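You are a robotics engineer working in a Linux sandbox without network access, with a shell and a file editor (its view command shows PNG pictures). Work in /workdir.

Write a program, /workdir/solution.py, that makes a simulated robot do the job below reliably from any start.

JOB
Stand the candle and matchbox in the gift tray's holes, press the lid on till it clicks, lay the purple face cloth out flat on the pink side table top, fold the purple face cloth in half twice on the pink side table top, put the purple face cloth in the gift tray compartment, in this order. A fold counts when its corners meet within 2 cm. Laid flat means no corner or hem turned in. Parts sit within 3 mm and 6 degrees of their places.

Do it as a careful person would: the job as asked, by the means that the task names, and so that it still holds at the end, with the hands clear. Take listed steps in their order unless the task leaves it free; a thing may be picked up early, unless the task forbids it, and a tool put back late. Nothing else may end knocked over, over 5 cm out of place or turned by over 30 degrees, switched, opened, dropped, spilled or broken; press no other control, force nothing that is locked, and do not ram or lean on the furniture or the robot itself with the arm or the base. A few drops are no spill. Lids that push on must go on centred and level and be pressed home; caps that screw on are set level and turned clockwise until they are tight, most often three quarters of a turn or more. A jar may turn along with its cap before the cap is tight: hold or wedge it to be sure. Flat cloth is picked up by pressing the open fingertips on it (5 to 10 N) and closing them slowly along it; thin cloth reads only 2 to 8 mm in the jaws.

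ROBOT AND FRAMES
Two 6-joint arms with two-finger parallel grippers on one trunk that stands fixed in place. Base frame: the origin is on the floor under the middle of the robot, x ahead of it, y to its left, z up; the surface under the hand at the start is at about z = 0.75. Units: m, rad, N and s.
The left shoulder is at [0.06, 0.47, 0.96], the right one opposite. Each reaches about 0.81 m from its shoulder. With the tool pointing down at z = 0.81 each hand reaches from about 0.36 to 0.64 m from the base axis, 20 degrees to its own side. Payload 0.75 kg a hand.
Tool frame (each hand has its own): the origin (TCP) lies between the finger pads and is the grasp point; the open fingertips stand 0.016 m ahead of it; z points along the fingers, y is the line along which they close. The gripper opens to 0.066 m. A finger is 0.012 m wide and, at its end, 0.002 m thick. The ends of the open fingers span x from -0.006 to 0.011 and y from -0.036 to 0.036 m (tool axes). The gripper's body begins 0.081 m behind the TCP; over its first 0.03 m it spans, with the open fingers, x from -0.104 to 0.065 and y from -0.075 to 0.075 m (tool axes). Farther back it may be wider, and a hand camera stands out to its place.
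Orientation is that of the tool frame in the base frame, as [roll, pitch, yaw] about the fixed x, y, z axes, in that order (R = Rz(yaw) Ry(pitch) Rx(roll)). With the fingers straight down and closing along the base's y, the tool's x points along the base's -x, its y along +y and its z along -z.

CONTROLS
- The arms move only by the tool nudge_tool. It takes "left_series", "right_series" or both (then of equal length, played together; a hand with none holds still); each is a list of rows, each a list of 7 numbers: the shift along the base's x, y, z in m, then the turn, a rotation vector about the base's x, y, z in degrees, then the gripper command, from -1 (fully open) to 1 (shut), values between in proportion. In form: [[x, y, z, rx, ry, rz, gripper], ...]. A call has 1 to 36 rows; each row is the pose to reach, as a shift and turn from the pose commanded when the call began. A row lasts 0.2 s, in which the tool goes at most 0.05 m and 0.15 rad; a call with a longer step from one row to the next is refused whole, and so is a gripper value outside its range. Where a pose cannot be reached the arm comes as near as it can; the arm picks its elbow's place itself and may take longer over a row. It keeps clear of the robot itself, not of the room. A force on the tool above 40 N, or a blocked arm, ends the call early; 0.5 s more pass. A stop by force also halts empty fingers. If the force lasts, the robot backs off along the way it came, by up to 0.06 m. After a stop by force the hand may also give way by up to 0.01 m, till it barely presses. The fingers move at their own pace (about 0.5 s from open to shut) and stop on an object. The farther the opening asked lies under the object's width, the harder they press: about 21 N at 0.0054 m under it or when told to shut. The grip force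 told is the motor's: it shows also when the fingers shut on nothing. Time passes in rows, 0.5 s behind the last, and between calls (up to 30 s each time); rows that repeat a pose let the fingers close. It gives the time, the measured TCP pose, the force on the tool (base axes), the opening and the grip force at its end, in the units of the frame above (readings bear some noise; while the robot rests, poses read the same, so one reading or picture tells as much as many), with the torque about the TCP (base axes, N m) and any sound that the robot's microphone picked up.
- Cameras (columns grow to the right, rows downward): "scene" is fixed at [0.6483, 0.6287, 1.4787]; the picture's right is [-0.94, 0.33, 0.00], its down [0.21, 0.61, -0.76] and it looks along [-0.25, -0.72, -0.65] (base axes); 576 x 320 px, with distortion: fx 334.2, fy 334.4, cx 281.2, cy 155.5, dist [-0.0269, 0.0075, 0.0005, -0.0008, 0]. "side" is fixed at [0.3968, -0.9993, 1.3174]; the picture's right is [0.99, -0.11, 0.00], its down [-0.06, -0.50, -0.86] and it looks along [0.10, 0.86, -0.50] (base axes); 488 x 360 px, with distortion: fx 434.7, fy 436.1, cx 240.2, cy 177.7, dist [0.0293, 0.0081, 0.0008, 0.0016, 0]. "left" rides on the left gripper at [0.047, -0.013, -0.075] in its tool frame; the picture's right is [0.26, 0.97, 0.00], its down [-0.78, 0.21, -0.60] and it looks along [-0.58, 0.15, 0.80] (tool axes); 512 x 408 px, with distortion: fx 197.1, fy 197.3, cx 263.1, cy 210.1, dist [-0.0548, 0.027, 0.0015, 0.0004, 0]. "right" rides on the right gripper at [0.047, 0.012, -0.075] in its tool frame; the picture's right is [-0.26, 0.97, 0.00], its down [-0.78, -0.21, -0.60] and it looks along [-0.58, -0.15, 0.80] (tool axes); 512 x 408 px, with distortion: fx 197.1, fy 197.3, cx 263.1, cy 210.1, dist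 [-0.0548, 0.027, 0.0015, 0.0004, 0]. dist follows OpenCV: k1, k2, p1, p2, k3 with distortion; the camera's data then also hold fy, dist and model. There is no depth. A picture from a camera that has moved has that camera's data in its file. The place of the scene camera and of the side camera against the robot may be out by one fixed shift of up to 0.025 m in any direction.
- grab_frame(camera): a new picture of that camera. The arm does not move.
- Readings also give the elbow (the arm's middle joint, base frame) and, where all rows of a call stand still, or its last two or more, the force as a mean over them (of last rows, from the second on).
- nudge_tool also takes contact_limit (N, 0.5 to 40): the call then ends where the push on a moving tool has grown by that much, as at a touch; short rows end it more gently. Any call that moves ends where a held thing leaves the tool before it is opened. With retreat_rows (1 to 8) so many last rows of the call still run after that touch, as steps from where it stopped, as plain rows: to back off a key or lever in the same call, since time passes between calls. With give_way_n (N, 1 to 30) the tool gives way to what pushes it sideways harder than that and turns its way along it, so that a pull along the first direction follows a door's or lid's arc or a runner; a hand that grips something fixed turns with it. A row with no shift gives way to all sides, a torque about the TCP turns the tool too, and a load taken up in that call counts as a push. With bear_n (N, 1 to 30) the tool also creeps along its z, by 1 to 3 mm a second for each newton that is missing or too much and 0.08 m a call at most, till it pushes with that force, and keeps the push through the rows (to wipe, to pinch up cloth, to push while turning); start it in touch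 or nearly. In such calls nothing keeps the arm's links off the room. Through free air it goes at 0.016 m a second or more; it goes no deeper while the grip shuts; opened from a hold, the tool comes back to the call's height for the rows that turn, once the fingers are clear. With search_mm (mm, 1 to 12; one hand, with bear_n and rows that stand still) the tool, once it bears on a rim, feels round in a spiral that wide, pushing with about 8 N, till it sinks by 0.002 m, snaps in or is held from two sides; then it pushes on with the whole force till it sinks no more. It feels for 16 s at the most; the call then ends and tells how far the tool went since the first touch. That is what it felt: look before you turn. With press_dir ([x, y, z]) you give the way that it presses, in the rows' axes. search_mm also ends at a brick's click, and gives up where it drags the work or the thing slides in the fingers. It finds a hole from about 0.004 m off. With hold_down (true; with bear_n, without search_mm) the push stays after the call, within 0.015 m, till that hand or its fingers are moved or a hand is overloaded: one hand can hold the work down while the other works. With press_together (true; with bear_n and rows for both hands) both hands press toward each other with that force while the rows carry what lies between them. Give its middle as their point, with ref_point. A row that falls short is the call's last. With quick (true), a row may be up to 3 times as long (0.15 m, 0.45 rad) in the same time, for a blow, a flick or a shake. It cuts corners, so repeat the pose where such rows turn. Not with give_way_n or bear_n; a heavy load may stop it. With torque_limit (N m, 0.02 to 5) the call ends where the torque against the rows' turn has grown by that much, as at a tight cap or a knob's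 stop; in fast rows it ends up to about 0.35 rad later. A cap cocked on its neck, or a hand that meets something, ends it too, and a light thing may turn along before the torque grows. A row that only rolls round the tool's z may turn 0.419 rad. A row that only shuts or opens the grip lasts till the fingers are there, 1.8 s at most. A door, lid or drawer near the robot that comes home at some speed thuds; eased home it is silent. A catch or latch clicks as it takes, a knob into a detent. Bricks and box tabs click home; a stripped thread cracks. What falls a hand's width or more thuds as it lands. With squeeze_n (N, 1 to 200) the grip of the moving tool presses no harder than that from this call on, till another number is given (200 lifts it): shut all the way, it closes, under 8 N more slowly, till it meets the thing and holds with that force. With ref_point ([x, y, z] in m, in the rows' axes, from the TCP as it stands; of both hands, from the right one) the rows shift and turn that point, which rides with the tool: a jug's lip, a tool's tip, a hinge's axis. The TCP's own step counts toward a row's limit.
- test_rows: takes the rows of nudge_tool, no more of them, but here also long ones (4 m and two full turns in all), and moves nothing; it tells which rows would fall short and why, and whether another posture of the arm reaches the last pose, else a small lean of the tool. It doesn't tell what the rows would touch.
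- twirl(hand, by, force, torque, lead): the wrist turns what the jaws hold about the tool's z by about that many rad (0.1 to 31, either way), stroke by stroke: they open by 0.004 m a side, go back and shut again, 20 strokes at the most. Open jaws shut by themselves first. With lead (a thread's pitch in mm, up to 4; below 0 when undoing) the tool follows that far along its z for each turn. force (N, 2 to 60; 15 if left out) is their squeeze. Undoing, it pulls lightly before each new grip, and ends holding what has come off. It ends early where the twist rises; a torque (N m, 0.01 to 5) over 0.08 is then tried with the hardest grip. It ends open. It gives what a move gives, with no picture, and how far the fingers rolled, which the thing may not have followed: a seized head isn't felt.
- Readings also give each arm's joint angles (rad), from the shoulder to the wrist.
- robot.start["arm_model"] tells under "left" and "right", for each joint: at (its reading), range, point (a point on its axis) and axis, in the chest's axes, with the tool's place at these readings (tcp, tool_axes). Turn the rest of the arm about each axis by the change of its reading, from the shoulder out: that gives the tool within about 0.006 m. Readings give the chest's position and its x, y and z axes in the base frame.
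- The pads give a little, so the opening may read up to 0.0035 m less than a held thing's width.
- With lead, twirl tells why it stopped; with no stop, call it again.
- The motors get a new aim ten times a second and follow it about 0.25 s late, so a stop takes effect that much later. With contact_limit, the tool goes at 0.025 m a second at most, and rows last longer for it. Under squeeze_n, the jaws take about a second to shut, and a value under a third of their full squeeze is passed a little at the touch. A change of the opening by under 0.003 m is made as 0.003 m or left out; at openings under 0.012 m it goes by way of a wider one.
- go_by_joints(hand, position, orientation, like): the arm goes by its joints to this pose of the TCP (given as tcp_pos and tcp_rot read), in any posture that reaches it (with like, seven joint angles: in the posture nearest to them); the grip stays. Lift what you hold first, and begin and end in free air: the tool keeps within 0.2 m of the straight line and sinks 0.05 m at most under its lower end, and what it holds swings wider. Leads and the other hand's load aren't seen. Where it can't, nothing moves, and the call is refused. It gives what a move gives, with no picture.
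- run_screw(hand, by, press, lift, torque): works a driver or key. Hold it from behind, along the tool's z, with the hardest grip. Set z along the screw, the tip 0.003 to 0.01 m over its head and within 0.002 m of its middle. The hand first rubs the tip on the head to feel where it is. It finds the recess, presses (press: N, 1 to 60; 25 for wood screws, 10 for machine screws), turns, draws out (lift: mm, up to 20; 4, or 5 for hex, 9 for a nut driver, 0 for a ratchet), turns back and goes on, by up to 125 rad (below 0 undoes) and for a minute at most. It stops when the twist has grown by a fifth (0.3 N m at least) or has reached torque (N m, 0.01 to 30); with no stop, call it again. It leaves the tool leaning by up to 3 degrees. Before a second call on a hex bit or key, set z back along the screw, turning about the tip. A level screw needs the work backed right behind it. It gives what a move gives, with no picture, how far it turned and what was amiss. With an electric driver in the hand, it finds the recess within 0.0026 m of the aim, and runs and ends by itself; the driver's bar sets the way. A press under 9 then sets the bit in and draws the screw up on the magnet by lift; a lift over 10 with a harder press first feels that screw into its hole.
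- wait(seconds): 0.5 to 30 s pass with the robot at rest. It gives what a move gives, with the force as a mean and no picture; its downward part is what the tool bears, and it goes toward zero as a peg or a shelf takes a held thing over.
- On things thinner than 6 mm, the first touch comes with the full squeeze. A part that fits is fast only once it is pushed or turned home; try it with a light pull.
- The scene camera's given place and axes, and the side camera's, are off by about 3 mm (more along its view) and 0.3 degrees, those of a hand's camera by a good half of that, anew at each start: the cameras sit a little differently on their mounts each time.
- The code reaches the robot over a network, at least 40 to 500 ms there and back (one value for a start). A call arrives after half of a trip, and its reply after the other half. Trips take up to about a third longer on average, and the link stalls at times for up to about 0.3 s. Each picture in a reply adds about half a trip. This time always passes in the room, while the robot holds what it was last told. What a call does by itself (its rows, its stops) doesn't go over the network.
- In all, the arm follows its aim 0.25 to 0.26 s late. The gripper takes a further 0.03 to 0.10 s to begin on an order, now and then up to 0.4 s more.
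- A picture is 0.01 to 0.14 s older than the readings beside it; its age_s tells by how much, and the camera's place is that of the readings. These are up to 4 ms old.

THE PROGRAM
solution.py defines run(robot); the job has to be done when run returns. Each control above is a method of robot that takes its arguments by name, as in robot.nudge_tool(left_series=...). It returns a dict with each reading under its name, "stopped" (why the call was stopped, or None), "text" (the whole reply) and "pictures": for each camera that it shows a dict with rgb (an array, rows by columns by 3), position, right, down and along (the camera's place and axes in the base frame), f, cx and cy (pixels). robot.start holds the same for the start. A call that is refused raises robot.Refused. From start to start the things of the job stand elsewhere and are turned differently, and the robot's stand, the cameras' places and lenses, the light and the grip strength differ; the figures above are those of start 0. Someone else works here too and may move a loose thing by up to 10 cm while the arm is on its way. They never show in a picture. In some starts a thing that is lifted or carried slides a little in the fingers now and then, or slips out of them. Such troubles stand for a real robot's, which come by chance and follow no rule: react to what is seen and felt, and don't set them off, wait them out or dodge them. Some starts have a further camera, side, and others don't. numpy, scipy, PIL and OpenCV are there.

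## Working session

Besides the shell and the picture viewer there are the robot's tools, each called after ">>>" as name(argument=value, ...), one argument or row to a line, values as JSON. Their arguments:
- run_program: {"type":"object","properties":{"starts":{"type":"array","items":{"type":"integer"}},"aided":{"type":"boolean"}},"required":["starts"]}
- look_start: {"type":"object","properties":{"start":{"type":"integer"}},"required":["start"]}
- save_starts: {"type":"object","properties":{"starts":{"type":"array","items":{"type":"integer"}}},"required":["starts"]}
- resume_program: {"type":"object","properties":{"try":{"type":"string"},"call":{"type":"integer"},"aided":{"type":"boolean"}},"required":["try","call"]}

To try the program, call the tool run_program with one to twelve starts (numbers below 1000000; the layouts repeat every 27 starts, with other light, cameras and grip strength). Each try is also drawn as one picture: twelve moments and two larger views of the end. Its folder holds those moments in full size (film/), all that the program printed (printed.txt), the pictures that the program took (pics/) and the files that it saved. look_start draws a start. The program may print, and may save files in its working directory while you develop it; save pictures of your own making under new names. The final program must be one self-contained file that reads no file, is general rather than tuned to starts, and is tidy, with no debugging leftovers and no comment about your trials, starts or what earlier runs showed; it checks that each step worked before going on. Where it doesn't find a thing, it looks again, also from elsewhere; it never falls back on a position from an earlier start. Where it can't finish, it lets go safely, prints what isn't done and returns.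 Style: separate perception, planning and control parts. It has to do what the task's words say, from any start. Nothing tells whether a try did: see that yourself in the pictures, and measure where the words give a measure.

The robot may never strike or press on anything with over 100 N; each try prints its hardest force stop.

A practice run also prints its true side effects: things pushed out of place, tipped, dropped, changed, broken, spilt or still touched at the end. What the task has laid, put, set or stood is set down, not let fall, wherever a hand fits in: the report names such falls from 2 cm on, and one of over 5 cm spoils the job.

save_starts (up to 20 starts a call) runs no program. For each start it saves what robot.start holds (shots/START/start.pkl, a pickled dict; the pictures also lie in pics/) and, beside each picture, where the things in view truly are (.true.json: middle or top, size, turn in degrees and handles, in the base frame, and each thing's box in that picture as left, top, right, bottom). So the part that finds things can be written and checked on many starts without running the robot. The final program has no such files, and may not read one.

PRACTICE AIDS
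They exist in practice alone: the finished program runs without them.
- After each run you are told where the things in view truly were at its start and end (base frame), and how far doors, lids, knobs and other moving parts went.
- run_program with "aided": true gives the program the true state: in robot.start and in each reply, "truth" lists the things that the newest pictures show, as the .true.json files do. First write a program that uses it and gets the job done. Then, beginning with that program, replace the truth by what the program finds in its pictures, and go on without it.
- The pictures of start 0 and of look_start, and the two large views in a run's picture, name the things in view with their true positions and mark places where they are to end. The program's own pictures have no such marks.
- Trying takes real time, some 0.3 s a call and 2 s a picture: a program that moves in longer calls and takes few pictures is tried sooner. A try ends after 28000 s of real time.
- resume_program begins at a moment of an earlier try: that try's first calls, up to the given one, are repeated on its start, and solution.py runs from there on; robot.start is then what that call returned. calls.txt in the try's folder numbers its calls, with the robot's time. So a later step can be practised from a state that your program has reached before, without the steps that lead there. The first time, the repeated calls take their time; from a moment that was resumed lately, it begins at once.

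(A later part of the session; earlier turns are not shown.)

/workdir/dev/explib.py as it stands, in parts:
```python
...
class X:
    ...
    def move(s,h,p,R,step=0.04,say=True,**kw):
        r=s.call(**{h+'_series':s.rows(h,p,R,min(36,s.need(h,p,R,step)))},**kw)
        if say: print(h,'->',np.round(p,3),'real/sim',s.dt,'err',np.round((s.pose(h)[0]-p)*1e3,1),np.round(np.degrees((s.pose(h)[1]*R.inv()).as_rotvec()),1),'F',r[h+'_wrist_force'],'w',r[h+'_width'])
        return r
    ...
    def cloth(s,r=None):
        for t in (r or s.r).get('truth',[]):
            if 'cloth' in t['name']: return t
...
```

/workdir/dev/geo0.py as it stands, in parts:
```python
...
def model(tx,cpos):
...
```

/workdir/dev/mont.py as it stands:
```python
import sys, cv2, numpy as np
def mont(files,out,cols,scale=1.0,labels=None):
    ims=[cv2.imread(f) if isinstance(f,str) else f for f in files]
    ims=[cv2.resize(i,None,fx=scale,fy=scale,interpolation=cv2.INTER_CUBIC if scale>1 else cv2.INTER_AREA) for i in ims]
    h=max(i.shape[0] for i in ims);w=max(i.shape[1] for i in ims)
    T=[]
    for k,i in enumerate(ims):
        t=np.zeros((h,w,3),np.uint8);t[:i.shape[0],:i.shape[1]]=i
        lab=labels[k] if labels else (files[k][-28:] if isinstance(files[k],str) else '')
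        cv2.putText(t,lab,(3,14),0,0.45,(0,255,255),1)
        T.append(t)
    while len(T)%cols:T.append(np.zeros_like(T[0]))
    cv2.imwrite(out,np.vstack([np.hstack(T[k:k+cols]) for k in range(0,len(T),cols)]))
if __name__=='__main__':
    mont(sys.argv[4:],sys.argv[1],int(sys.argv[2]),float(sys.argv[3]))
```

View /workdir/dev/m.png

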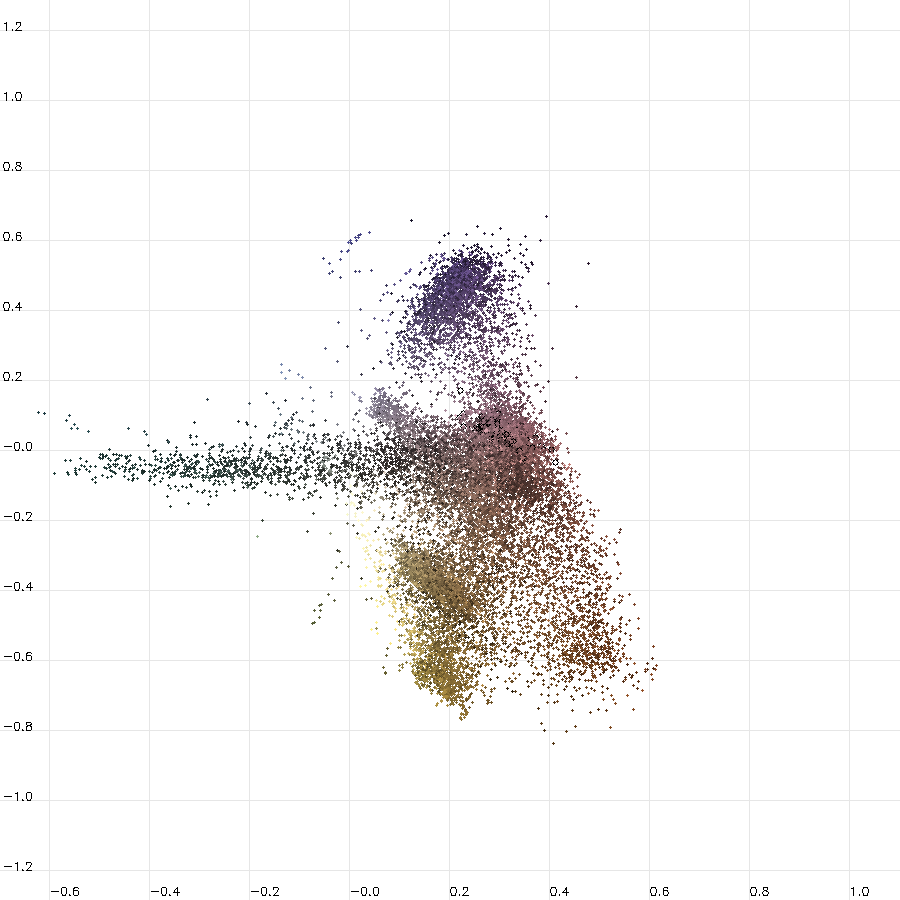

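```bash
cd /workdir && df -h . | tail -1 && mkdir -p dev/src && cat > dev/src/10_base.py <<'E'
"""Pack a gift tray with two arms: candle, matchbox, lid, then a flattened and folded face cloth.

The file has four parts: geometry, perception, control and planning. The motors' readings are a
few degrees out, so every hand picture is also used to calibrate its arm against the edges of the
table and the tray. Planning and control work in these corrected poses (4 x 4 matrices, base frame).
"""
from dataclasses import dataclass

import cv2
import numpy as np
from scipy.ndimage import gaussian_filter1d, map_coordinates
from scipy.spatial.transform import Rotation

# Sizes of the things, in metres. The tray's frame has its y towards the compartment.
TABLE_Z = 0.75
TABLE_HALF = np.array([0.2575, 0.609])
TRAY_HALF = np.array([0.102, 0.141])
TRAY_HEIGHT = 0.0237
TRAY_FLOOR = 0.005
ROUND_HOLE = np.array([0.043, -0.098])
SLOT = np.array([-0.056, -0.098])
COMPARTMENT = np.array([0.0, 0.039])
COMPARTMENT_HALF = 0.095
CLOTH_SIDE = 0.25

# The gripper, in its tool frame. A finger's outline is given for zero opening: both corners of
# its tip and a point on each of the two edges that lead back from them.
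FULL_OPENING = 0.066
FINGERTIP = np.array([0.003, 0.0, 0.016])
FINGER_OUTLINE = np.array([[8.25, 0.62, 17.96], [-0.64, -0.5, 14.93],
                           [18.75, 18.47, -29.87], [-17.28, 4.18, -30.08]]) / 1000
SIDES = ("left", "right")
UP = np.array([0.0, 0.0, 1.0])


class Unfinished(Exception):
    """A step cannot be completed."""


# ======================================================================================
# Geometry
# ======================================================================================

def unit(vector):
    return vector / (np.linalg.norm(vector, axis=-1, keepdims=True) + 1e-12)


def heading(angle):
    return np.array([np.cos(angle), np.sin(angle)])


def bearing(vector):
    return np.arctan2(vector[1], vector[0])


def wrap(angle, period=2 * np.pi):
    return (angle + period / 2) % period - period / 2


def at_height(xy, height=0.0):
    """Points of the plan, raised to a height over the table."""
    xy = np.asarray(xy, float)[..., :2]
    return np.concatenate([xy, np.full(xy.shape[:-1] + (1,), TABLE_Z + height)], axis=-1)


def turn(rotvec):
    return cv2.Rodrigues(np.asarray(rotvec, float))[0]


def rotvec_of(matrix):
    return Rotation.from_matrix(matrix[:3, :3]).as_rotvec()


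def frame(rotation=np.eye(3), origin=(0, 0, 0)):
    pose = np.eye(4)
    pose[:3, :3], pose[:3, 3] = rotation, origin
    return pose


def invert(pose):
    return frame(pose[:3, :3].T, -pose[:3, :3].T @ pose[:3, 3])


def carry(pose, points):
    return np.asarray(points) @ pose[:3, :3].T + pose[:3, 3]


def shifted(pose, shift):
    return frame(pose[:3, :3], pose[:3, 3] + shift)


def twisted(pose, twist):
    """The pose shifted by twist[:3] and turned about its own origin by twist[3:]."""
    return frame(turn(twist[3:]) @ pose[:3, :3], pose[:3, 3] + twist[:3])


def twist_between(start, end):
    return np.r_[end[:3, 3] - start[:3, 3], rotvec_of(end[:3, :3] @ start[:3, :3].T)]


def on_table(x, y, yaw):
    return frame(turn(UP * yaw), (x, y, TABLE_Z))


def rectangle(half):
    return np.array([[-1, -1], [1, -1], [1, 1], [-1, 1]]) * np.asarray(half, float)


def hand_pose(tip, yaw, lean=0.0, towards=None):
    """Tool pose with the fingertips at tip, pointing down and leaning towards a bearing.

    The hand's camera looks along the yaw, and the jaws close across it.
    """
    axis = np.r_[heading((yaw if towards is None else towards) - np.pi / 2), 0]
    rotation = turn(axis * lean) @ turn(UP * yaw) @ np.diag([-1.0, 1.0, -1.0])
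    return frame(rotation, np.asarray(tip) - rotation @ FINGERTIP)


class Linkage:
    """Kinematics of one arm."""

    def __init__(self, model, chest):
        self.real = np.any(model["axis"], axis=1)
        self.zero = np.array(model["at"])[self.real]
        self.limits = np.array(model["range"])[self.real]
        self.axes = unit(np.array(model["axis"])[self.real]) @ chest[:3, :3].T
        self.points = carry(chest, np.array(model["point"])[self.real])
        axes = Rotation.from_matrix(np.transpose(model["tool_axes"])).as_matrix()
        self.tool = chest @ frame(axes, model["tcp"])
        self.shoulder = self.points[1]

    def forward(self, angles):
        """Tool pose, its Jacobian and the joints' places."""
        pose, axes, points = np.eye(4), [], []
        for axis, point, angle in zip(self.axes, self.points, angles - self.zero):
            axes.append(pose[:3, :3] @ axis)
            points.append(carry(pose, point))
            rotation = turn(axis * angle)
            pose = pose @ frame(rotation, point - rotation @ point)
        pose, axes, points = pose @ self.tool, np.array(axes), np.array(points)
        return pose, np.r_[np.cross(axes, pose[:3, 3] - points).T, axes.T], points

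    def inverse(self, pose, angles):
        """Joint angles for a pose, found from nearby ones."""
        for _ in range(25):
            now, jacobian, _ = self.forward(angles)
            error = twist_between(now, pose)
            if np.linalg.norm(error) < 2e-4:
                break
            step = np.linalg.solve(jacobian.T @ jacobian + 2e-4 * np.eye(6), jacobian.T @ error)
            angles = np.clip(angles + step / max(1, np.abs(step).max() / 0.5), *self.limits.T)
        return angles

    def stretch(self, pose):
        """Distance from the shoulder to the wrist that a tool pose needs."""
        wrist = carry(pose @ invert(self.tool), self.points[4])
        return np.linalg.norm(wrist - self.shoulder)

    def azimuth(self, point):
        return bearing(np.asarray(point)[:2] - self.shoulder[:2])


E
cat > dev/src/20_view.py <<'E'
# ======================================================================================
# Perception
# ======================================================================================

# Colours are held as log(red / green), log(blue / green) and log(brightness).
PINK = np.array([0.30, 0.05])
WOOD_EDGE = np.array([0.0, 1.0, 0.0])
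TABLE_EDGE = np.array([-1.0, 0.0, 0.0])
FINGER_EDGE = np.array([0.0, 0.0, 0.5])


def camera_pose(picture):
    axes = np.transpose([picture["right"], picture["down"], picture["along"]])
    return frame(Rotation.from_matrix(axes).as_matrix(), picture["position"])


def grown(mask, radius):
    disc = cv2.getStructuringElement(cv2.MORPH_ELLIPSE, (2 * radius + 1,) * 2)
    return cv2.dilate(mask.astype(np.uint8), disc) > 0


def shrunk(mask, radius):
    return ~grown(~mask, radius)


def blobs(mask, least):
    """Connected regions of at least that many pixels, the largest first."""
    count, labels, stats, _ = cv2.connectedComponentsWithStats(mask.astype(np.uint8))
    areas = stats[:, cv2.CC_STAT_AREA]
    return [labels == k for k in sorted(range(1, count), key=lambda k: -areas[k]) if areas[k] >= least]


def sample(image, uv, outside=None):
    mode = dict(mode="nearest") if outside is None else dict(mode="constant", cval=outside)
    return map_coordinates(image, [uv[..., 1], uv[..., 0]], order=1, output=np.float32, **mode)


class View:
    """A picture with its camera: projection, colour classes and edge search."""

    def __init__(self, picture):
        self.rgb = np.asarray(picture["rgb"])
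        self.pose = camera_pose(picture)
        self.focal = np.array([picture["f"], picture.get("fy", picture["f"])])
        self.centre = np.array([picture["cx"], picture["cy"]])
        self.distortion = np.array(picture.get("dist", np.zeros(5)), float)
        self.hidden = np.zeros(self.rgb.shape[:2], bool)
        red, green, blue = cv2.split(cv2.GaussianBlur(self.rgb.astype(np.float32), (0, 0), 0.7) + 6)
        self.colour = np.array([np.log(red / green), np.log(blue / green), np.log((red + green + blue) / 3)])
        table = (self.colour[0] > 0.18) & (np.abs(self.colour[1] - 0.07) < 0.17) & (red > 90)
        if table.mean() > 0.03:
            self.colour[:2] += (PINK - np.median(self.colour[:2, table], axis=1))[:, None, None]
            self.colour[2] -= np.median(self.colour[2, table])
        else:
            self.colour[2] -= np.log(160)
        redness, blueness, light = self.colour
        self.dark = light < -1.2
        self.pink = (redness > 0.19) & (np.abs(blueness - PINK[1]) < 0.12) & ~self.dark
        self.yellow = (blueness < -0.2) & (redness > 0) & (light > -1.5)
        self.purple = (blueness - redness > 0.0) & (blueness > 0.2) & (redness > 0.04)

    def project(self, points):
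        local = carry(invert(self.pose), points)
        x, y = np.moveaxis(local[..., :2] / np.maximum(local[..., 2:], 1e-3), -1, 0)
        k1, k2, p1, p2, k3 = self.distortion
        r2 = np.minimum(x * x + y * y, 3.5)
        radial = 1 + r2 * (k1 + r2 * (k2 + r2 * k3))
        bent = np.stack([x * radial + 2 * p1 * x * y + p2 * (r2 + 2 * x * x),
                         y * radial + 2 * p2 * x * y + p1 * (r2 + 2 * y * y)], axis=-1)
        return np.clip(bent * self.focal + self.centre, -5000, 5000)

    def ground(self, uv, height=0.0):
        """Where the rays through these pixels meet a level plane over the table."""
        matrix = np.array([[self.focal[0], 0, self.centre[0]], [0, self.focal[1], self.centre[1]], [0, 0, 1]])
        flat = cv2.undistortPointsIter(np.asarray(uv, float).reshape(-1, 1, 2), matrix, self.distortion,
                                       None, None, (cv2.TERM_CRITERIA_COUNT, 20, 0))[:, 0]
        rays = np.c_[flat, np.ones(len(flat))] @ self.pose[:3, :3].T
        return self.pose[:3, 3] + rays * (TABLE_Z + height - self.pose[2, 3]) / np.minimum(rays[:, 2:], -1e-3)

    def sees(self, points):
        return sample(self.hidden, self.project(points), outside=1) < 0.5

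    def region(self, outline):
        """Mask of the pixels inside a closed outline in space."""
        ends = np.roll(outline, -1, axis=0)
        dense = np.concatenate([np.linspace(a, b, 24, endpoint=False) for a, b in zip(outline, ends)])
        mask = np.zeros(self.hidden.shape, np.uint8)
        return cv2.fillPoly(mask, [np.round(self.project(dense)).astype(np.int32)], 1) > 0

    def slopes(self, points, normals):
        """How far each point's image moves along its normal, per metre along x, y and z."""
        moved = self.project(points[:, None] + 1e-5 * np.eye(3)) - self.project(points)[:, None]
        return np.einsum("nkj,nj->nk", moved, normals) / 1e-5

    def normals(self, points, tangents, outwards):
        """Image normals of edges, pointing to the given side."""
        uv = self.project(points)
        along = unit(self.project(points + 1e-4 * tangents) - uv)
        normals = np.c_[along[:, 1], -along[:, 0]]
        return normals * np.sign(np.sum((self.project(points + 1e-4 * outwards) - uv) * normals, axis=1))[:, None]

    def find_edges(self, points, normals, radius, contrast=None):
        """The strongest colour step near each point, along its normal, and whether there is one.

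        contrast is the way that the colour changes outwards; without it any change counts.
        """
        steps = np.arange(-radius - 2.5, radius + 2.6, 0.5)
        uv = self.project(points)
        lines = uv[:, None] + steps[None, :, None] * normals[:, None]
        across = np.c_[normals[:, 1], -normals[:, 0]][:, None]
        profiles = np.array([sum(sample(channel, lines + k * across) for k in (-1.2, 0, 1.2)) / 3
                             for channel in self.colour])
        change = 2 * gaussian_filter1d(profiles, 1.6, axis=2, order=1, mode="nearest")
        if contrast is None:
            strength = np.sqrt(change[0] ** 2 + change[1] ** 2 + (0.3 * change[2]) ** 2)
        else:
            strength = np.einsum("knm,nk->nm", change, np.broadcast_to(contrast, (len(points), 3)))
        strength[sample(self.hidden, lines, outside=1) > 0] = 0
        rank = strength * np.exp(-0.5 * (steps / (1.5 * radius)) ** 2)
        best = 4 + np.argmax(rank[:, 4:-4], axis=1)
        before, peak, after = (strength[np.arange(len(best)), best + k] for k in (-1, 0, 1))
        found = (peak > 0.03) & (np.minimum(before, after) > 0) & (peak > 0.97 * np.maximum(before, after))
        offset = steps[best] + 0.5 * np.clip(0.5 * (before - after) / (before - 2 * peak + after - 1e-9), -1, 1)
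        return uv + offset[:, None] * normals, found


def robust_weights(errors, scale):
    return 1 / (1 + (errors / scale) ** 2) ** 2


def finger_outlines(opening):
    return [FINGER_OUTLINE * [1, sign, 1] + [0, sign * opening / 2, 0] for sign in (1, -1)]


def finger_mask(view, mount, opening):
    """Pixels that the hand's own fingers may cover."""
    pose, view.pose = view.pose, mount
    mask = np.zeros(view.hidden.shape, np.uint8)
    for outline in finger_outlines(opening):
        outer, inner, outer_back, inner_back = view.project(outline)
        far = [outer + 900 * unit(outer_back - outer), inner + 900 * unit(inner_back - inner)]
        cv2.fillPoly(mask, [np.round([inner, outer] + far).astype(np.int32)], 1)
    view.pose = pose
    below = np.arange(len(mask))[:, None] > outer[1] - 12
    return grown((mask > 0) | (view.dark & below & grown(mask, 40)), 3)


def fit_mount(picture, mount, opening):
    """The camera's pose in the tool frame, corrected by where it sees the fingers."""
    view = View(picture)
    points, tangents, outwards = [], [], []
    for outline in finger_outlines(opening):
        for a, b, count in ((0, 2, 12), (0, 1, 4), (1, 3, 12)):
            points += list(outline[a] + np.linspace(0.2, 0.75, count)[:, None] * (outline[b] - outline[a]))
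            tangents += [outline[b] - outline[a]] * count
        outwards += list(points[len(outwards):] - outline.mean(axis=0))
    points, tangents, outwards = np.array(points), np.array(tangents), np.array(outwards)
    view.colour[2] = 2 * np.exp(view.colour[2])
    shift = np.zeros(3)
    for radius in (14, 14, 7, 3, 2):
        view.pose = shifted(mount, shift)
        normals = view.normals(points, tangents, outwards)
        edges, found = view.find_edges(points, normals, radius, FINGER_EDGE)
        for _ in range(3):
            view.pose = shifted(mount, shift)
            errors = np.sum((view.project(points) - edges) * normals, axis=1)
            slopes = -view.slopes(points, normals)
            weighted = slopes.T * found * robust_weights(errors, radius / 1.5)
            prior = np.eye(3) / 0.002 ** 2
            shift = shift - np.linalg.solve(weighted @ slopes + prior, weighted @ errors + prior @ shift)
    return shifted(mount, shift)


def find_rectangle(views, inside, half, height, yaws):
    """Rough x, y and yaw of a rectangle from masks of its colour in several views."""
    cell = 0.008
    xs, ys = np.arange(-0.1, 1.3, cell), np.arange(-1.1, 1.1, cell)
    grid = at_height(np.stack(np.meshgrid(xs, ys, indexing="ij"), axis=-1), height)
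    votes = np.zeros(grid.shape[:2], np.float32)
    for view, mask in zip(views, inside):
        known = ~view.hidden & ~view.dark
        votes += sample(np.where(mask, 1.0, -1.0) * known, view.project(grid), outside=0)
    votes = np.clip(votes, -1, 1)
    reach = np.arange(-np.ceil(np.hypot(*half) / cell) - 4, np.ceil(np.hypot(*half) / cell) + 5) * cell
    offsets = np.stack(np.meshgrid(reach, reach, indexing="ij"), axis=-1)
    best = (-np.inf, None)
    for yaw in yaws:
        beyond = np.max(np.abs(offsets @ turn(UP * yaw)[:2, :2]) - half, axis=-1)
        kernel = np.where(beyond < 0, 1.0, np.where(beyond < 0.03, -1.0, 0.0)) * (beyond > -0.06)
        score = cv2.filter2D(votes, -1, kernel.astype(np.float32), borderType=cv2.BORDER_CONSTANT)
        i, j = np.unravel_index(np.argmax(score), score.shape)
        best = max(best, (score[i, j] / np.abs(kernel).sum(), (xs[i], ys[j], yaw)), key=lambda b: b[0])
    return np.array(best[1]) if best[0] > 0.25 else None


class World:
    """Kalman filter over both arms' joint errors and the places of the table and the tray.

    An arm's error is a fixed offset per joint, a sag that grows with each joint's load, and
    some play that is forgotten as the joints move.
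    """

    ARM = {"left": np.arange(0, 15), "right": np.arange(15, 30)}
    TABLE, TRAY = np.arange(30, 33), np.arange(33, 36)
    OFFSET_SD = np.array([0.02, 0.025, 0.03, 0.05, 0.05, 0.06])
    SAG_SD = np.array([0.008, 0.008, 0.006])
    PLAY_SD = np.array([0.0022, 0.0025, 0.003, 0.004, 0.004, 0.004])

    def __init__(self, start):
        chest = frame(np.transpose(start["chest axes"]), start["chest position"])
        self.linkage = {side: Linkage(start["arm_model"][side], chest) for side in SIDES}
        self.state, self.covariance = np.zeros(36), np.eye(36)
        self.angles, self.reading, self.opening, self.told_mount, self.mount = {}, {}, {}, {}, {}
        for side in SIDES:
            index = self.ARM[side]
            self.covariance[index, index] = np.r_[self.OFFSET_SD, self.SAG_SD, self.PLAY_SD] ** 2
        self.take_readings(start)
        for side in SIDES:
            self._assume_small_tip_error(side)
            picture = start["pictures"][side]
            self.told_mount[side] = invert(self.reading[side]) @ camera_pose(picture)
            self.mount[side] = fit_mount(picture, self.told_mount[side], self.opening[side])

    def _assume_small_tip_error(self, side):
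        effect = np.zeros((3, 36))
        effect[:, self.ARM[side]] = self._corrected(side, self.angles[side], self.reading[side])[1][:3]
        spread = effect @ self.covariance @ effect.T + 0.006 ** 2 * np.eye(3)
        self.covariance -= self.covariance @ effect.T @ np.linalg.solve(spread, effect @ self.covariance)

    def _corrected(self, side, angles, reading):
        """True tool pose for a reading, and how it depends on the arm's part of the state."""
        linkage = self.linkage[side]
        told, jacobian, joints = linkage.forward(angles)
        wrist_load = np.clip(jacobian[2, 4] / 0.03, -1, 1)
        sag = np.zeros((6, 3))
        sag[[1, 2, 4], [0, 1, 2]] = jacobian[2, 1] / 0.4, jacobian[2, 2] / 0.3, wrist_load
        basis = np.c_[np.eye(6), sag, np.eye(6)]
        true = linkage.forward(angles + basis @ self.state[self.ARM[side]])[0]
        return true @ invert(told) @ reading, jacobian @ basis

    def take_readings(self, reply):
        for side in SIDES:
            angles = np.array(reply[side + "_joint angles"])[self.linkage[side].real]
            moved = np.abs(angles - self.angles.get(side, angles))
            kept = np.exp(-moved / 0.25) * np.where(moved > 0.0015, 0.85, 0.99)
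            play = self.ARM[side][9:]
            self.state[play] *= kept
            self.covariance[play] *= kept[:, None]
            self.covariance[:, play] *= kept
            self.covariance[play, play] += (1 - kept ** 2) * self.PLAY_SD ** 2
            self.angles[side] = angles
            rotation = Rotation.from_euler("xyz", reply[side + "_tcp_rot"]).as_matrix()
            self.reading[side] = frame(rotation, reply[side + "_tcp_pos"])
            self.opening[side] = reply[side + "_width"]

    def tool(self, side):
        return self._corrected(side, self.angles[side], self.reading[side])[0]

    def tip(self, side):
        return carry(self.tool(side), FINGERTIP)

    def reading_for(self, side, pose, angles):
        """What the arm will read when it truly is at a pose, and its joint angles there."""
        angles = self.linkage[side].inverse(pose, angles)
        return invert(self._corrected(side, angles, pose)[0] @ invert(pose)) @ pose, angles

    @property
    def table(self):
        return on_table(*self.state[self.TABLE])

    @property
    def tray(self):
        return on_table(*self.state[self.TRAY])

    def in_tray(self, xy, height=0.0):
        return carry(self.tray, np.r_[xy, height])

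    def table_outline(self, inset=0.0, height=0.0):
        return carry(self.table, np.c_[rectangle(TABLE_HALF - inset), np.full(4, height)])

    def tray_mask(self, view, margin=0.0):
        base = rectangle(TRAY_HALF + margin)
        foot, top = (carry(self.tray, np.c_[base, np.full(4, z)]) for z in (0, TRAY_HEIGHT))
        walls = [np.array([foot[k - 1], foot[k], top[k], top[k - 1]]) for k in range(4)]
        return np.any([view.region(face) for face in [top] + walls], axis=0)

    def guess(self, index, place):
        self.state[index] = place
        self.covariance[index], self.covariance[:, index] = 0, 0
        self.covariance[index, index] = np.array([0.025, 0.025, 0.05]) ** 2

    def find_table(self, views):
        place = find_rectangle(views, [v.pink | v.yellow | v.purple for v in views], TABLE_HALF, 0.0,
                               np.radians([-6, -3, 0, 3, 6]))
        if place is not None:
            self.guess(self.TABLE, place)
        return place is not None

    def find_tray(self, views):
        over = [v.yellow & v.region(self.table_outline(-0.03)) for v in views]
        place = find_rectangle(views, over, TRAY_HALF, TRAY_HEIGHT / 2, np.radians(np.arange(-90, 90, 5)))
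        if place is not None:
            self.guess(self.TRAY, place)
        return place is not None

    def orient_tray(self, view):
        """Turn the tray's frame so that its slot lies where the picture shows one."""
        along = np.linspace(-0.018, 0.018, 7)
        line = np.c_[np.full(7, SLOT[0]), SLOT[1] + along, np.full(7, TRAY_HEIGHT)]
        darkness = []
        for flip in ([1, 1, 1], [-1, -1, 1]):
            inside, beside = (carry(self.tray, (line + [dx, 0, 0]) * flip) for dx in (0, 0.025))
            seen = view.sees(inside).all() and view.sees(beside).all()
            light = [sample(view.colour[2], view.project(points)).mean() for points in (beside, inside)]
            darkness.append(light[0] - light[1] if seen else 0.0)
        if max(darkness) > 0.2 and darkness[1] > darkness[0]:
            self.state[self.TRAY[2]] = wrap(self.state[self.TRAY[2]] + np.pi)
        return max(darkness) > 0.2

    def _edges(self, camera):
        """Points on the outlines of the tray and the table that a camera can see against their background."""
        rows = []
        for owner, pose, half, spacing in ((1, self.tray, TRAY_HALF, 0.005), (0, self.table, TABLE_HALF, 0.01)):
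            eye, corners = carry(invert(pose), camera[:3, 3]), rectangle(half)
            for k, (a, b) in enumerate(zip(corners, np.roll(corners, -1, axis=0))):
                along = unit(b - a)
                out = np.array([along[1], -along[0]])
                outside = (eye[:2] - a) @ out / eye[2]
                if owner and -0.01 < outside < 0.3:
                    continue
                height = TRAY_HEIGHT if owner and outside < 0 else 0.0
                for distance in np.arange(0.01, np.linalg.norm(b - a) - 0.008, spacing):
                    rows.append(np.r_[a + distance * along, height, along, 0, out, 0, owner, 4 * owner + k])
        rows = np.array(rows)
        on_tray = rows[:, 9] > 0
        for chosen, pose in ((on_tray, self.tray), (~on_tray, self.table)):
            rows[chosen, :3] = carry(pose, rows[chosen, :3])
            rows[chosen, 3:9] = (rows[chosen, 3:9].reshape(-1, 3) @ pose[:3, :3].T).reshape(-1, 6)
        return rows[:, :3], rows[:, 3:6], rows[:, 6:9], on_tray, rows[:, 10].astype(int)

    def hand_view(self, side, picture):
        """A hand's picture as a view, placed by what is known so far."""
        view = View(picture)
        self.reading[side] = view.pose @ invert(self.told_mount[side])
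        view.hidden = finger_mask(view, self.mount[side], self.opening[side])
        view.pose = self.tool(side) @ self.mount[side]
        return view

    def register(self, side, view):
        """Correct the state, and so the view's pose, by the edges in a hand's view.

        Sets view.tray_match, the share of the tray's visible outline that is where expected.
        """
        prior_state, prior = self.state.copy(), np.linalg.inv(self.covariance)
        information, view.tray_match = prior, 1.0
        uncertain = np.sqrt(self.covariance.diagonal()[[self.ARM[side][5], self.TRAY[0]]]).max() > 0.015
        for radius in (32, 24, 12, 6, 3, 2) if uncertain else (9, 5, 3, 2):
            points, tangents, outwards, on_tray, edge = self._edges(view.pose)
            seen = view.sees(points)
            points, tangents, outwards, on_tray, edge = (a[seen] for a in (points, tangents, outwards, on_tray, edge))
            if len(points) < 8:
                return
            normals = view.normals(points, tangents, outwards)
            contrast = np.where(on_tray[:, None], WOOD_EDGE, TABLE_EDGE)
            pixels, found = view.find_edges(points, normals, radius, contrast)
            found &= np.where(on_tray, sample(view.yellow, pixels - 2 * normals) > 0.5,
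                              sample(view.pink, pixels - 2.5 * normals) > 0.5)
            found &= sample(view.purple, pixels + 2 * normals) < 0.5
            count = np.bincount(edge, found, 8)[edge]
            variance = 0.4 ** 2 + count * np.where(on_tray, 0.08, 0.25) ** 2 + (radius / 8) ** 2
            local = np.where(on_tray[:, None], carry(invert(self.tray), points), carry(invert(self.table), points))
            for _ in range(3):
                tool, effect = self._corrected(side, self.angles[side], self.reading[side])
                view.pose = tool @ self.mount[side]
                points = np.where(on_tray[:, None], carry(self.tray, local), carry(self.table, local))
                errors = np.sum((view.project(points) - pixels) * normals, axis=1)
                slopes = view.slopes(points, normals)
                jacobian = np.zeros((len(points), 36))
                jacobian[:, self.ARM[side]] = -np.c_[slopes, np.cross(points - tool[:3, 3], slopes)] @ effect
                for chosen, index in ((on_tray, self.TRAY), (~on_tray, self.TABLE)):
                    spin = np.cross(points - at_height(self.state[index[:2]]), slopes)[:, 2]
                    jacobian[:, index] = np.c_[slopes[:, :2], spin] * chosen[:, None]
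                weighted = jacobian.T * found * robust_weights(errors, 0.6 * radius) / variance
                information = prior + weighted @ jacobian
                self.state -= np.linalg.solve(information, weighted @ errors + prior @ (self.state - prior_state))
            view.pose = self.tool(side) @ self.mount[side]
        self.covariance = np.linalg.inv(information)
        self.covariance[self.TRAY, self.TRAY] += np.array([1e-4, 1e-4, 5e-4]) ** 2
        free = on_tray & (sample(grown(view.purple, 3), view.project(points)) < 0.5)
        if free.sum() > 25:
            view.tray_match = np.mean((found & (np.abs(errors) < 1.2))[free])


E
cat > dev/t10.py <<'E'
import sys,glob,json,pickle,time
for f in sorted(glob.glob('dev/src/[12]*.py')): exec(open(f).read())
np.set_printoptions(precision=3,suppress=True,linewidth=160)
for i in range(0,40):
    s=pickle.load(open(f'shots/{i}/start.pkl','rb')); t0=time.time()
    w=World(s)
    views=[View(s['pictures']['scene'])]+[w.hand_view(h,s['pictures'][h]) for h in SIDES]
    a=w.find_table(views); b=w.find_tray(views); g=w.state[30:].copy()
    w.register('right',views[2]); o=w.orient_tray(views[2]); w.register('left',views[1])
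    print(i,a,b,g,'->',w.state[30:],o,round(views[2].tray_match,2),round(views[1].tray_match,2),'mount',((w.mount['right']-w.told_mount['right'])[:3,3]*1e3).round(1),round(time.time()-t0,1))
E
python3 dev/t10.py
```

```text
/dev/vda        252G  1.7G   80G   2% /
0 True True [ 0.532 -0.028  0.     0.404 -0.18   0.   ] -> [ 0.524 -0.053  0.012  0.405 -0.178  0.009] True 0.98 0.95 mount [ 0.4 -1.3  1.4] 0.4
1 True True [ 0.532 -0.068  0.     0.412 -0.188  0.   ] -> [ 0.542 -0.06  -0.035  0.416 -0.187 -0.033] True 0.98 1.0 mount [-0.8  0.6  1.4] 0.4
2 True True [ 0.532 -0.06   0.     0.42  -0.18   0.   ] -> [ 0.526 -0.061 -0.01   0.41  -0.186 -0.017] True 0.96 1.0 mount [1.4 0.2 2.9] 0.4
3 True True [ 0.54  -0.076  0.     0.412 -0.188  0.   ] -> [ 0.528 -0.06  -0.02   0.406 -0.192 -0.02 ] False 1.0 1.0 mount [-1.7 -1.   1.6] 0.4
4 True True [ 0.524 -0.068 -0.052  0.404 -0.196  0.   ] -> [ 0.529 -0.064 -0.019  0.407 -0.191 -0.016] True 0.98 1.0 mount [ 0.6 -0.  -0.7] 0.4
5 True True [ 0.524 -0.068  0.     0.404 -0.188  0.   ] -> [ 0.525 -0.058  0.003  0.407 -0.184  0.005] True 0.96 1.0 mount [-2.8 -0.7  1.3] 0.4
6 True True [ 0.54  -0.068  0.     0.42  -0.188  0.   ] -> [ 0.527 -0.062 -0.02   0.408 -0.182 -0.024] True 0.99 1.0 mount [-0.6  0.6 -0.4] 0.4
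7 True True [ 0.532 -0.052  0.     0.412 -0.18   0.   ] -> [ 0.538 -0.062 -0.036  0.413 -0.191 -0.034] True 0.93 1.0 mount [-2.  -0.8  1.6] 0.4
8 True True [ 0.492 -0.084 -0.052  0.364 -0.188  0.   ] -> [ 0.479 -0.069 -0.01   0.359 -0.191 -0.013] False 1.0 0.96 mount [-1.4 -1.1  1.8] 0.4
9 True True [ 0.524 -0.044  0.     0.404 -0.18   0.   ] -> [ 0.525 -0.052  0.008  0.406 -0.183  0.012] True 1.0 0.92 mount [-1.2 -1.9 -0.3] 0.4
10 True True [ 0.484 -0.036  0.     0.356 -0.172  0.   ] -> [ 0.482 -0.052 -0.027  0.361 -0.176 -0.031] True 0.84 1.0 mount [-2.1  0.5  0.3] 0.4
11 True True [ 0.484 -0.036  0.     0.356 -0.18   0.   ] -> [ 0.479 -0.061 -0.003  0.361 -0.182  0.002] True 0.95 0.97 mount [-1.8 -2.   1.9] 0.4
12 True True [ 0.548 -0.052 -0.052  0.42  -0.172 -0.087] -> [ 0.553 -0.072 -0.068  0.425 -0.195 -0.074] True 0.82 1.0 mount [-0.9 -1.   1.3] 0.4
13 True True [ 0.524 -0.068  0.052  0.412 -0.196  0.087] -> [ 0.523 -0.05   0.016  0.409 -0.177  0.011] True 1.0 1.0 mount [-0.9  0.1  1.3] 0.4
14 True True [ 0.524 -0.06   0.     0.404 -0.188  0.   ] -> [ 0.527 -0.06   0.008  0.407 -0.191  0.006] True 1.0 1.0 mount [ 1.5 -0.7  1. ] 0.4
15 True True [ 0.54  -0.044  0.     0.42  -0.196 -0.087] -> [ 0.52  -0.053  0.03   0.407 -0.182  0.024] True 0.99 1.0 mount [-1.1 -0.4 -0.6] 0.4
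16 True True [ 0.524 -0.052  0.     0.404 -0.172  0.   ] -> [ 0.546 -0.062 -0.038  0.421 -0.172 -0.04 ] True 0.95 1.0 mount [-0.2 -0.6 -1.1] 0.4
17 True True [ 0.484 -0.052  0.     0.364 -0.172  0.   ] -> [ 0.479 -0.06  -0.009  0.361 -0.172 -0.008] True 1.0 1.0 mount [-0.3  0.8  0. ] 0.4
18 True True [ 0.532 -0.076  0.     0.412 -0.196  0.   ] -> [ 0.53  -0.063 -0.018  0.41  -0.19  -0.021] True 0.96 1.0 mount [ 0.  -0.6 -1.5] 0.4
19 True True [ 0.524 -0.052  0.     0.404 -0.18   0.   ] -> [ 0.531 -0.058 -0.026  0.409 -0.192 -0.045] False 1.0 1.0 mount [ 0.5  1.1 -0. ] 0.4
20 True True [ 0.484 -0.028  0.     0.356 -0.18   0.   ] -> [ 0.484 -0.052 -0.024  0.365 -0.179 -0.031] True 0.99 1.0 mount [ 1.  -0.3 -1.6] 0.4
21 True True [ 0.532 -0.052  0.     0.412 -0.18   0.   ] -> [ 0.526 -0.055  0.028  0.407 -0.174  0.031] True 1.0 1.0 mount [-3.9 -0.9  1.9] 0.4
22 True True [ 0.54  -0.052  0.     0.42  -0.156  0.   ] -> [ 0.545 -0.067 -0.033  0.415 -0.167 -0.048] False 1.0 0.81 mount [-1.2 -0.7  2. ] 0.4
23 True True [ 0.532 -0.06  -0.052  0.42  -0.188  0.   ] -> [ 0.544 -0.067 -0.048  0.416 -0.209 -0.046] True 1.0 1.0 mount [ 2.8  0.6 -1.2] 0.4
24 True True [ 0.524 -0.052  0.     0.404 -0.188  0.   ] -> [ 0.524 -0.054  0.002  0.407 -0.181  0.003] True 0.98 1.0 mount [-0.7  0.3 -1.1] 0.4
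25 True True [ 0.532 -0.06  -0.052  0.412 -0.18   0.   ] -> [ 0.532 -0.063 -0.02   0.409 -0.194 -0.02 ] False 1.0 1.0 mount [-0.7  0.7 -0.1] 0.4
26 True True [ 0.516 -0.044  0.052  0.412 -0.18   0.   ] -> [ 0.522 -0.055  0.028  0.409 -0.186  0.027] True 1.0 1.0 mount [-0.3  1.3  0.4] 0.4
27 True True [ 0.532 -0.06   0.     0.404 -0.18   0.087] -> [ 0.519 -0.04   0.019  0.402 -0.175  0.021] False 0.95 0.97 mount [ 1.6 -0.1 -0.8] 0.4
28 False False [0. 0. 0. 0. 0. 0.] -> [0. 0. 0. 0. 0. 0.] False 1.0 1.0 mount [-0.8  2.6 -1.7] 0.3
29 True True [ 0.524 -0.06   0.     0.428 -0.172 -0.175] -> [ 0.534 -0.057 -0.031  0.413 -0.178 -0.038] True 0.94 1.0 mount [ 1.7 -0.7 -1.4] 0.4
30 True True [ 0.54  -0.044  0.     0.42  -0.18   0.   ] -> [ 0.524 -0.048 -0.005  0.406 -0.176 -0.005] True 0.99 0.92 mount [0.5 0.2 0.2] 0.4
31 True True [ 0.524 -0.06   0.     0.412 -0.188  0.087] -> [ 0.528 -0.065  0.009  0.41  -0.188  0.005] True 0.98 1.0 mount [1.6 0.6 1. ] 0.4
32 True True [ 0.532 -0.028  0.     0.412 -0.18   0.   ] -> [ 0.525 -0.052  0.002  0.406 -0.182  0.001] True 0.96 1.0 mount [-1.9 -0.5  1.8] 0.4
33 True True [ 0.524 -0.068  0.     0.412 -0.188  0.   ] -> [ 0.529 -0.062 -0.015  0.408 -0.188 -0.021] True 0.98 1.0 mount [-1.3  0.1 -0. ] 0.4
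34 True True [ 0.532 -0.052  0.     0.412 -0.18   0.   ] -> [ 0.524 -0.057  0.005  0.409 -0.184 -0.004] True 0.99 1.0 mount [-0.2  1.5  0. ] 0.4
35 True True [ 0.492 -0.076 -0.052  0.364 -0.196  0.   ] -> [ 0.477 -0.056 -0.002  0.359 -0.181 -0.004] True 0.99 0.97 mount [ 1.5  0.6 -2.4] 0.4
36 True True [ 0.524 -0.052  0.     0.404 -0.18   0.   ] -> [ 0.529 -0.062 -0.002  0.409 -0.192 -0.005] True 0.96 1.0 mount [ 0.4 -0.2 -2.9] 0.4
37 True True [ 0.484 -0.052  0.     0.364 -0.172  0.   ] -> [ 0.483 -0.057 -0.016  0.362 -0.189 -0.026] True 1.0 1.0 mount [ 0.4  0.1 -2.9] 0.4
38 True True [ 0.484 -0.068  0.     0.364 -0.188  0.   ] -> [ 0.48  -0.061 -0.004  0.361 -0.187 -0.007] True 1.0 1.0 mount [ 2.4 -1.6 -3. ] 0.4
39 True True [ 0.524 -0.036  0.     0.404 -0.172  0.   ] -> [ 0.524 -0.053  0.006  0.409 -0.181 -0.001] True 0.96 1.0 mount [-0.8  1.7 -1. ] 0.4
```

```bash
cd /workdir && cat > dev/t11.py <<'E'
import sys,glob,json,pickle,time
for f in sorted(glob.glob('dev/src/[12]*.py')): exec(open(f).read())
np.set_printoptions(precision=3,suppress=True,linewidth=160)
rect=[]
for st in (0,8):
    log=pickle.load(open(f'runs/004_start{st}/log.pkl','rb')); s=log[0][1]
    w=World(s)
    views=[View(s['pictures']['scene'])]+[w.hand_view(h,s['pictures'][h]) for h in SIDES]
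    a=w.find_table(views); b=w.find_tray(views)
    w.register('right',views[2]); o=w.orient_tray(views[2]); w.register('left',views[1])
    E=[]
    for k,r,m in log[1:]:
        if k=='move': w.take_readings(r); continue
        h,p=list(r['pictures'].items())[0]
        v=w.hand_view(h,p); T0=invert(w.tray)@w.tool(h); w.register(h,v); T1=invert(w.tray)@w.tool(h)
        e=twist_between(T0,T1); E.append(np.r_[e[:3]*1e3,np.degrees(e[3:]),v.tray_match])
        if h=='right' and v.sees(np.array([w.in_tray(SLOT,.024),w.in_tray(ROUND_HOLE,.024)])).all() and v.pose[2,3]<1.0:
            xs=np.arange(-0.11,0.11,0.00025); ys=np.arange(-0.148,-0.048,0.00025)
            X,Y=np.meshgrid(xs,ys); uv=v.project(carry(w.tray,np.stack([X,Y,np.full(X.shape,TRAY_HEIGHT)],-1))).astype(np.float32)
            im=cv2.remap(np.ascontiguousarray(v.rgb[...,::-1]),uv[...,0],uv[...,1],cv2.INTER_CUBIC)
            P=lambda x,y:(int(round((x+0.11)/0.00025)),int(round((y+0.148)/0.00025)))
            for a in np.arange(0,6.28,0.3): cv2.circle(im,P(*(ROUND_HOLE+0.0295*heading(a))),1,(255,0,0),-1)
            for c in rectangle([0.0095,0.0285]): cv2.circle(im,P(*(SLOT+c)),1,(255,0,0),-1)
            rect.append(im)
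    E=np.array(E); print(st,w.state[30:]); print('rms right',np.sqrt((E[:24]**2).mean(0)),'left',np.sqrt((E[24:]**2).mean(0))); print(E[:4]); print(E[:,6].round(2))
sys.path.insert(0,'dev'); from mont import mont
mont(rect[:8],'dev/m.png',2,1); print(len(rect))
E
python3 dev/t11.py; python3 dev/mont.py dev/m2.png 4 0.8 shots/28/pics/000_{scene,side,left,right}.png
```

```text
0 [ 0.525 -0.056  0.002  0.408 -0.179 -0.002]
rms right [0.648 1.069 1.376 0.16  0.115 0.094 0.975] left [0.75  0.469 0.74  0.089 0.112 0.121 0.991]
[[-0.849 -1.417  4.916  0.04   0.334 -0.044  1.   ]
 [ 0.643 -0.764 -0.221 -0.099  0.071 -0.098  1.   ]
 [-0.643 -0.475 -1.261 -0.111  0.112  0.006  1.   ]
 [-0.948 -1.295 -1.955 -0.065  0.112 -0.11   1.   ]]
[1.   1.   1.   1.   1.   1.   1.   0.98 1.   1.   0.91 0.98 0.98 0.97 1.   0.99 0.99 1.   1.   1.   0.92 0.96 0.82 0.86 0.94 1.   0.99 1.   0.99 1.   1.
 0.99 1.   1.   0.99 0.98 1.  ]
8 [ 0.483 -0.051  0.013  0.366 -0.175  0.009]
rms right [0.864 1.779 0.784 0.198 0.139 0.103 0.987] left [1.89  0.999 1.293 0.209 0.24  0.241 0.961]
[[-2.687 -4.985 -0.612  0.61  -0.317  0.065  1.   ]
 [-0.843 -0.163 -0.81   0.044  0.03  -0.008  1.   ]
 [-1.284  0.147 -0.691 -0.094  0.218 -0.116  1.   ]
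 [-1.276 -0.635 -1.632 -0.138  0.23  -0.01   1.   ]]
[1.   1.   1.   1.   1.   1.   1.   1.   1.   0.98 0.94 0.93 0.99 1.   0.98 0.99 1.   1.   1.   1.   1.   1.   1.   0.86 1.   0.99 0.98 0.94 0.92 1.   0.98
 0.91 0.97 0.97 0.96 1.   0.85]
11
```

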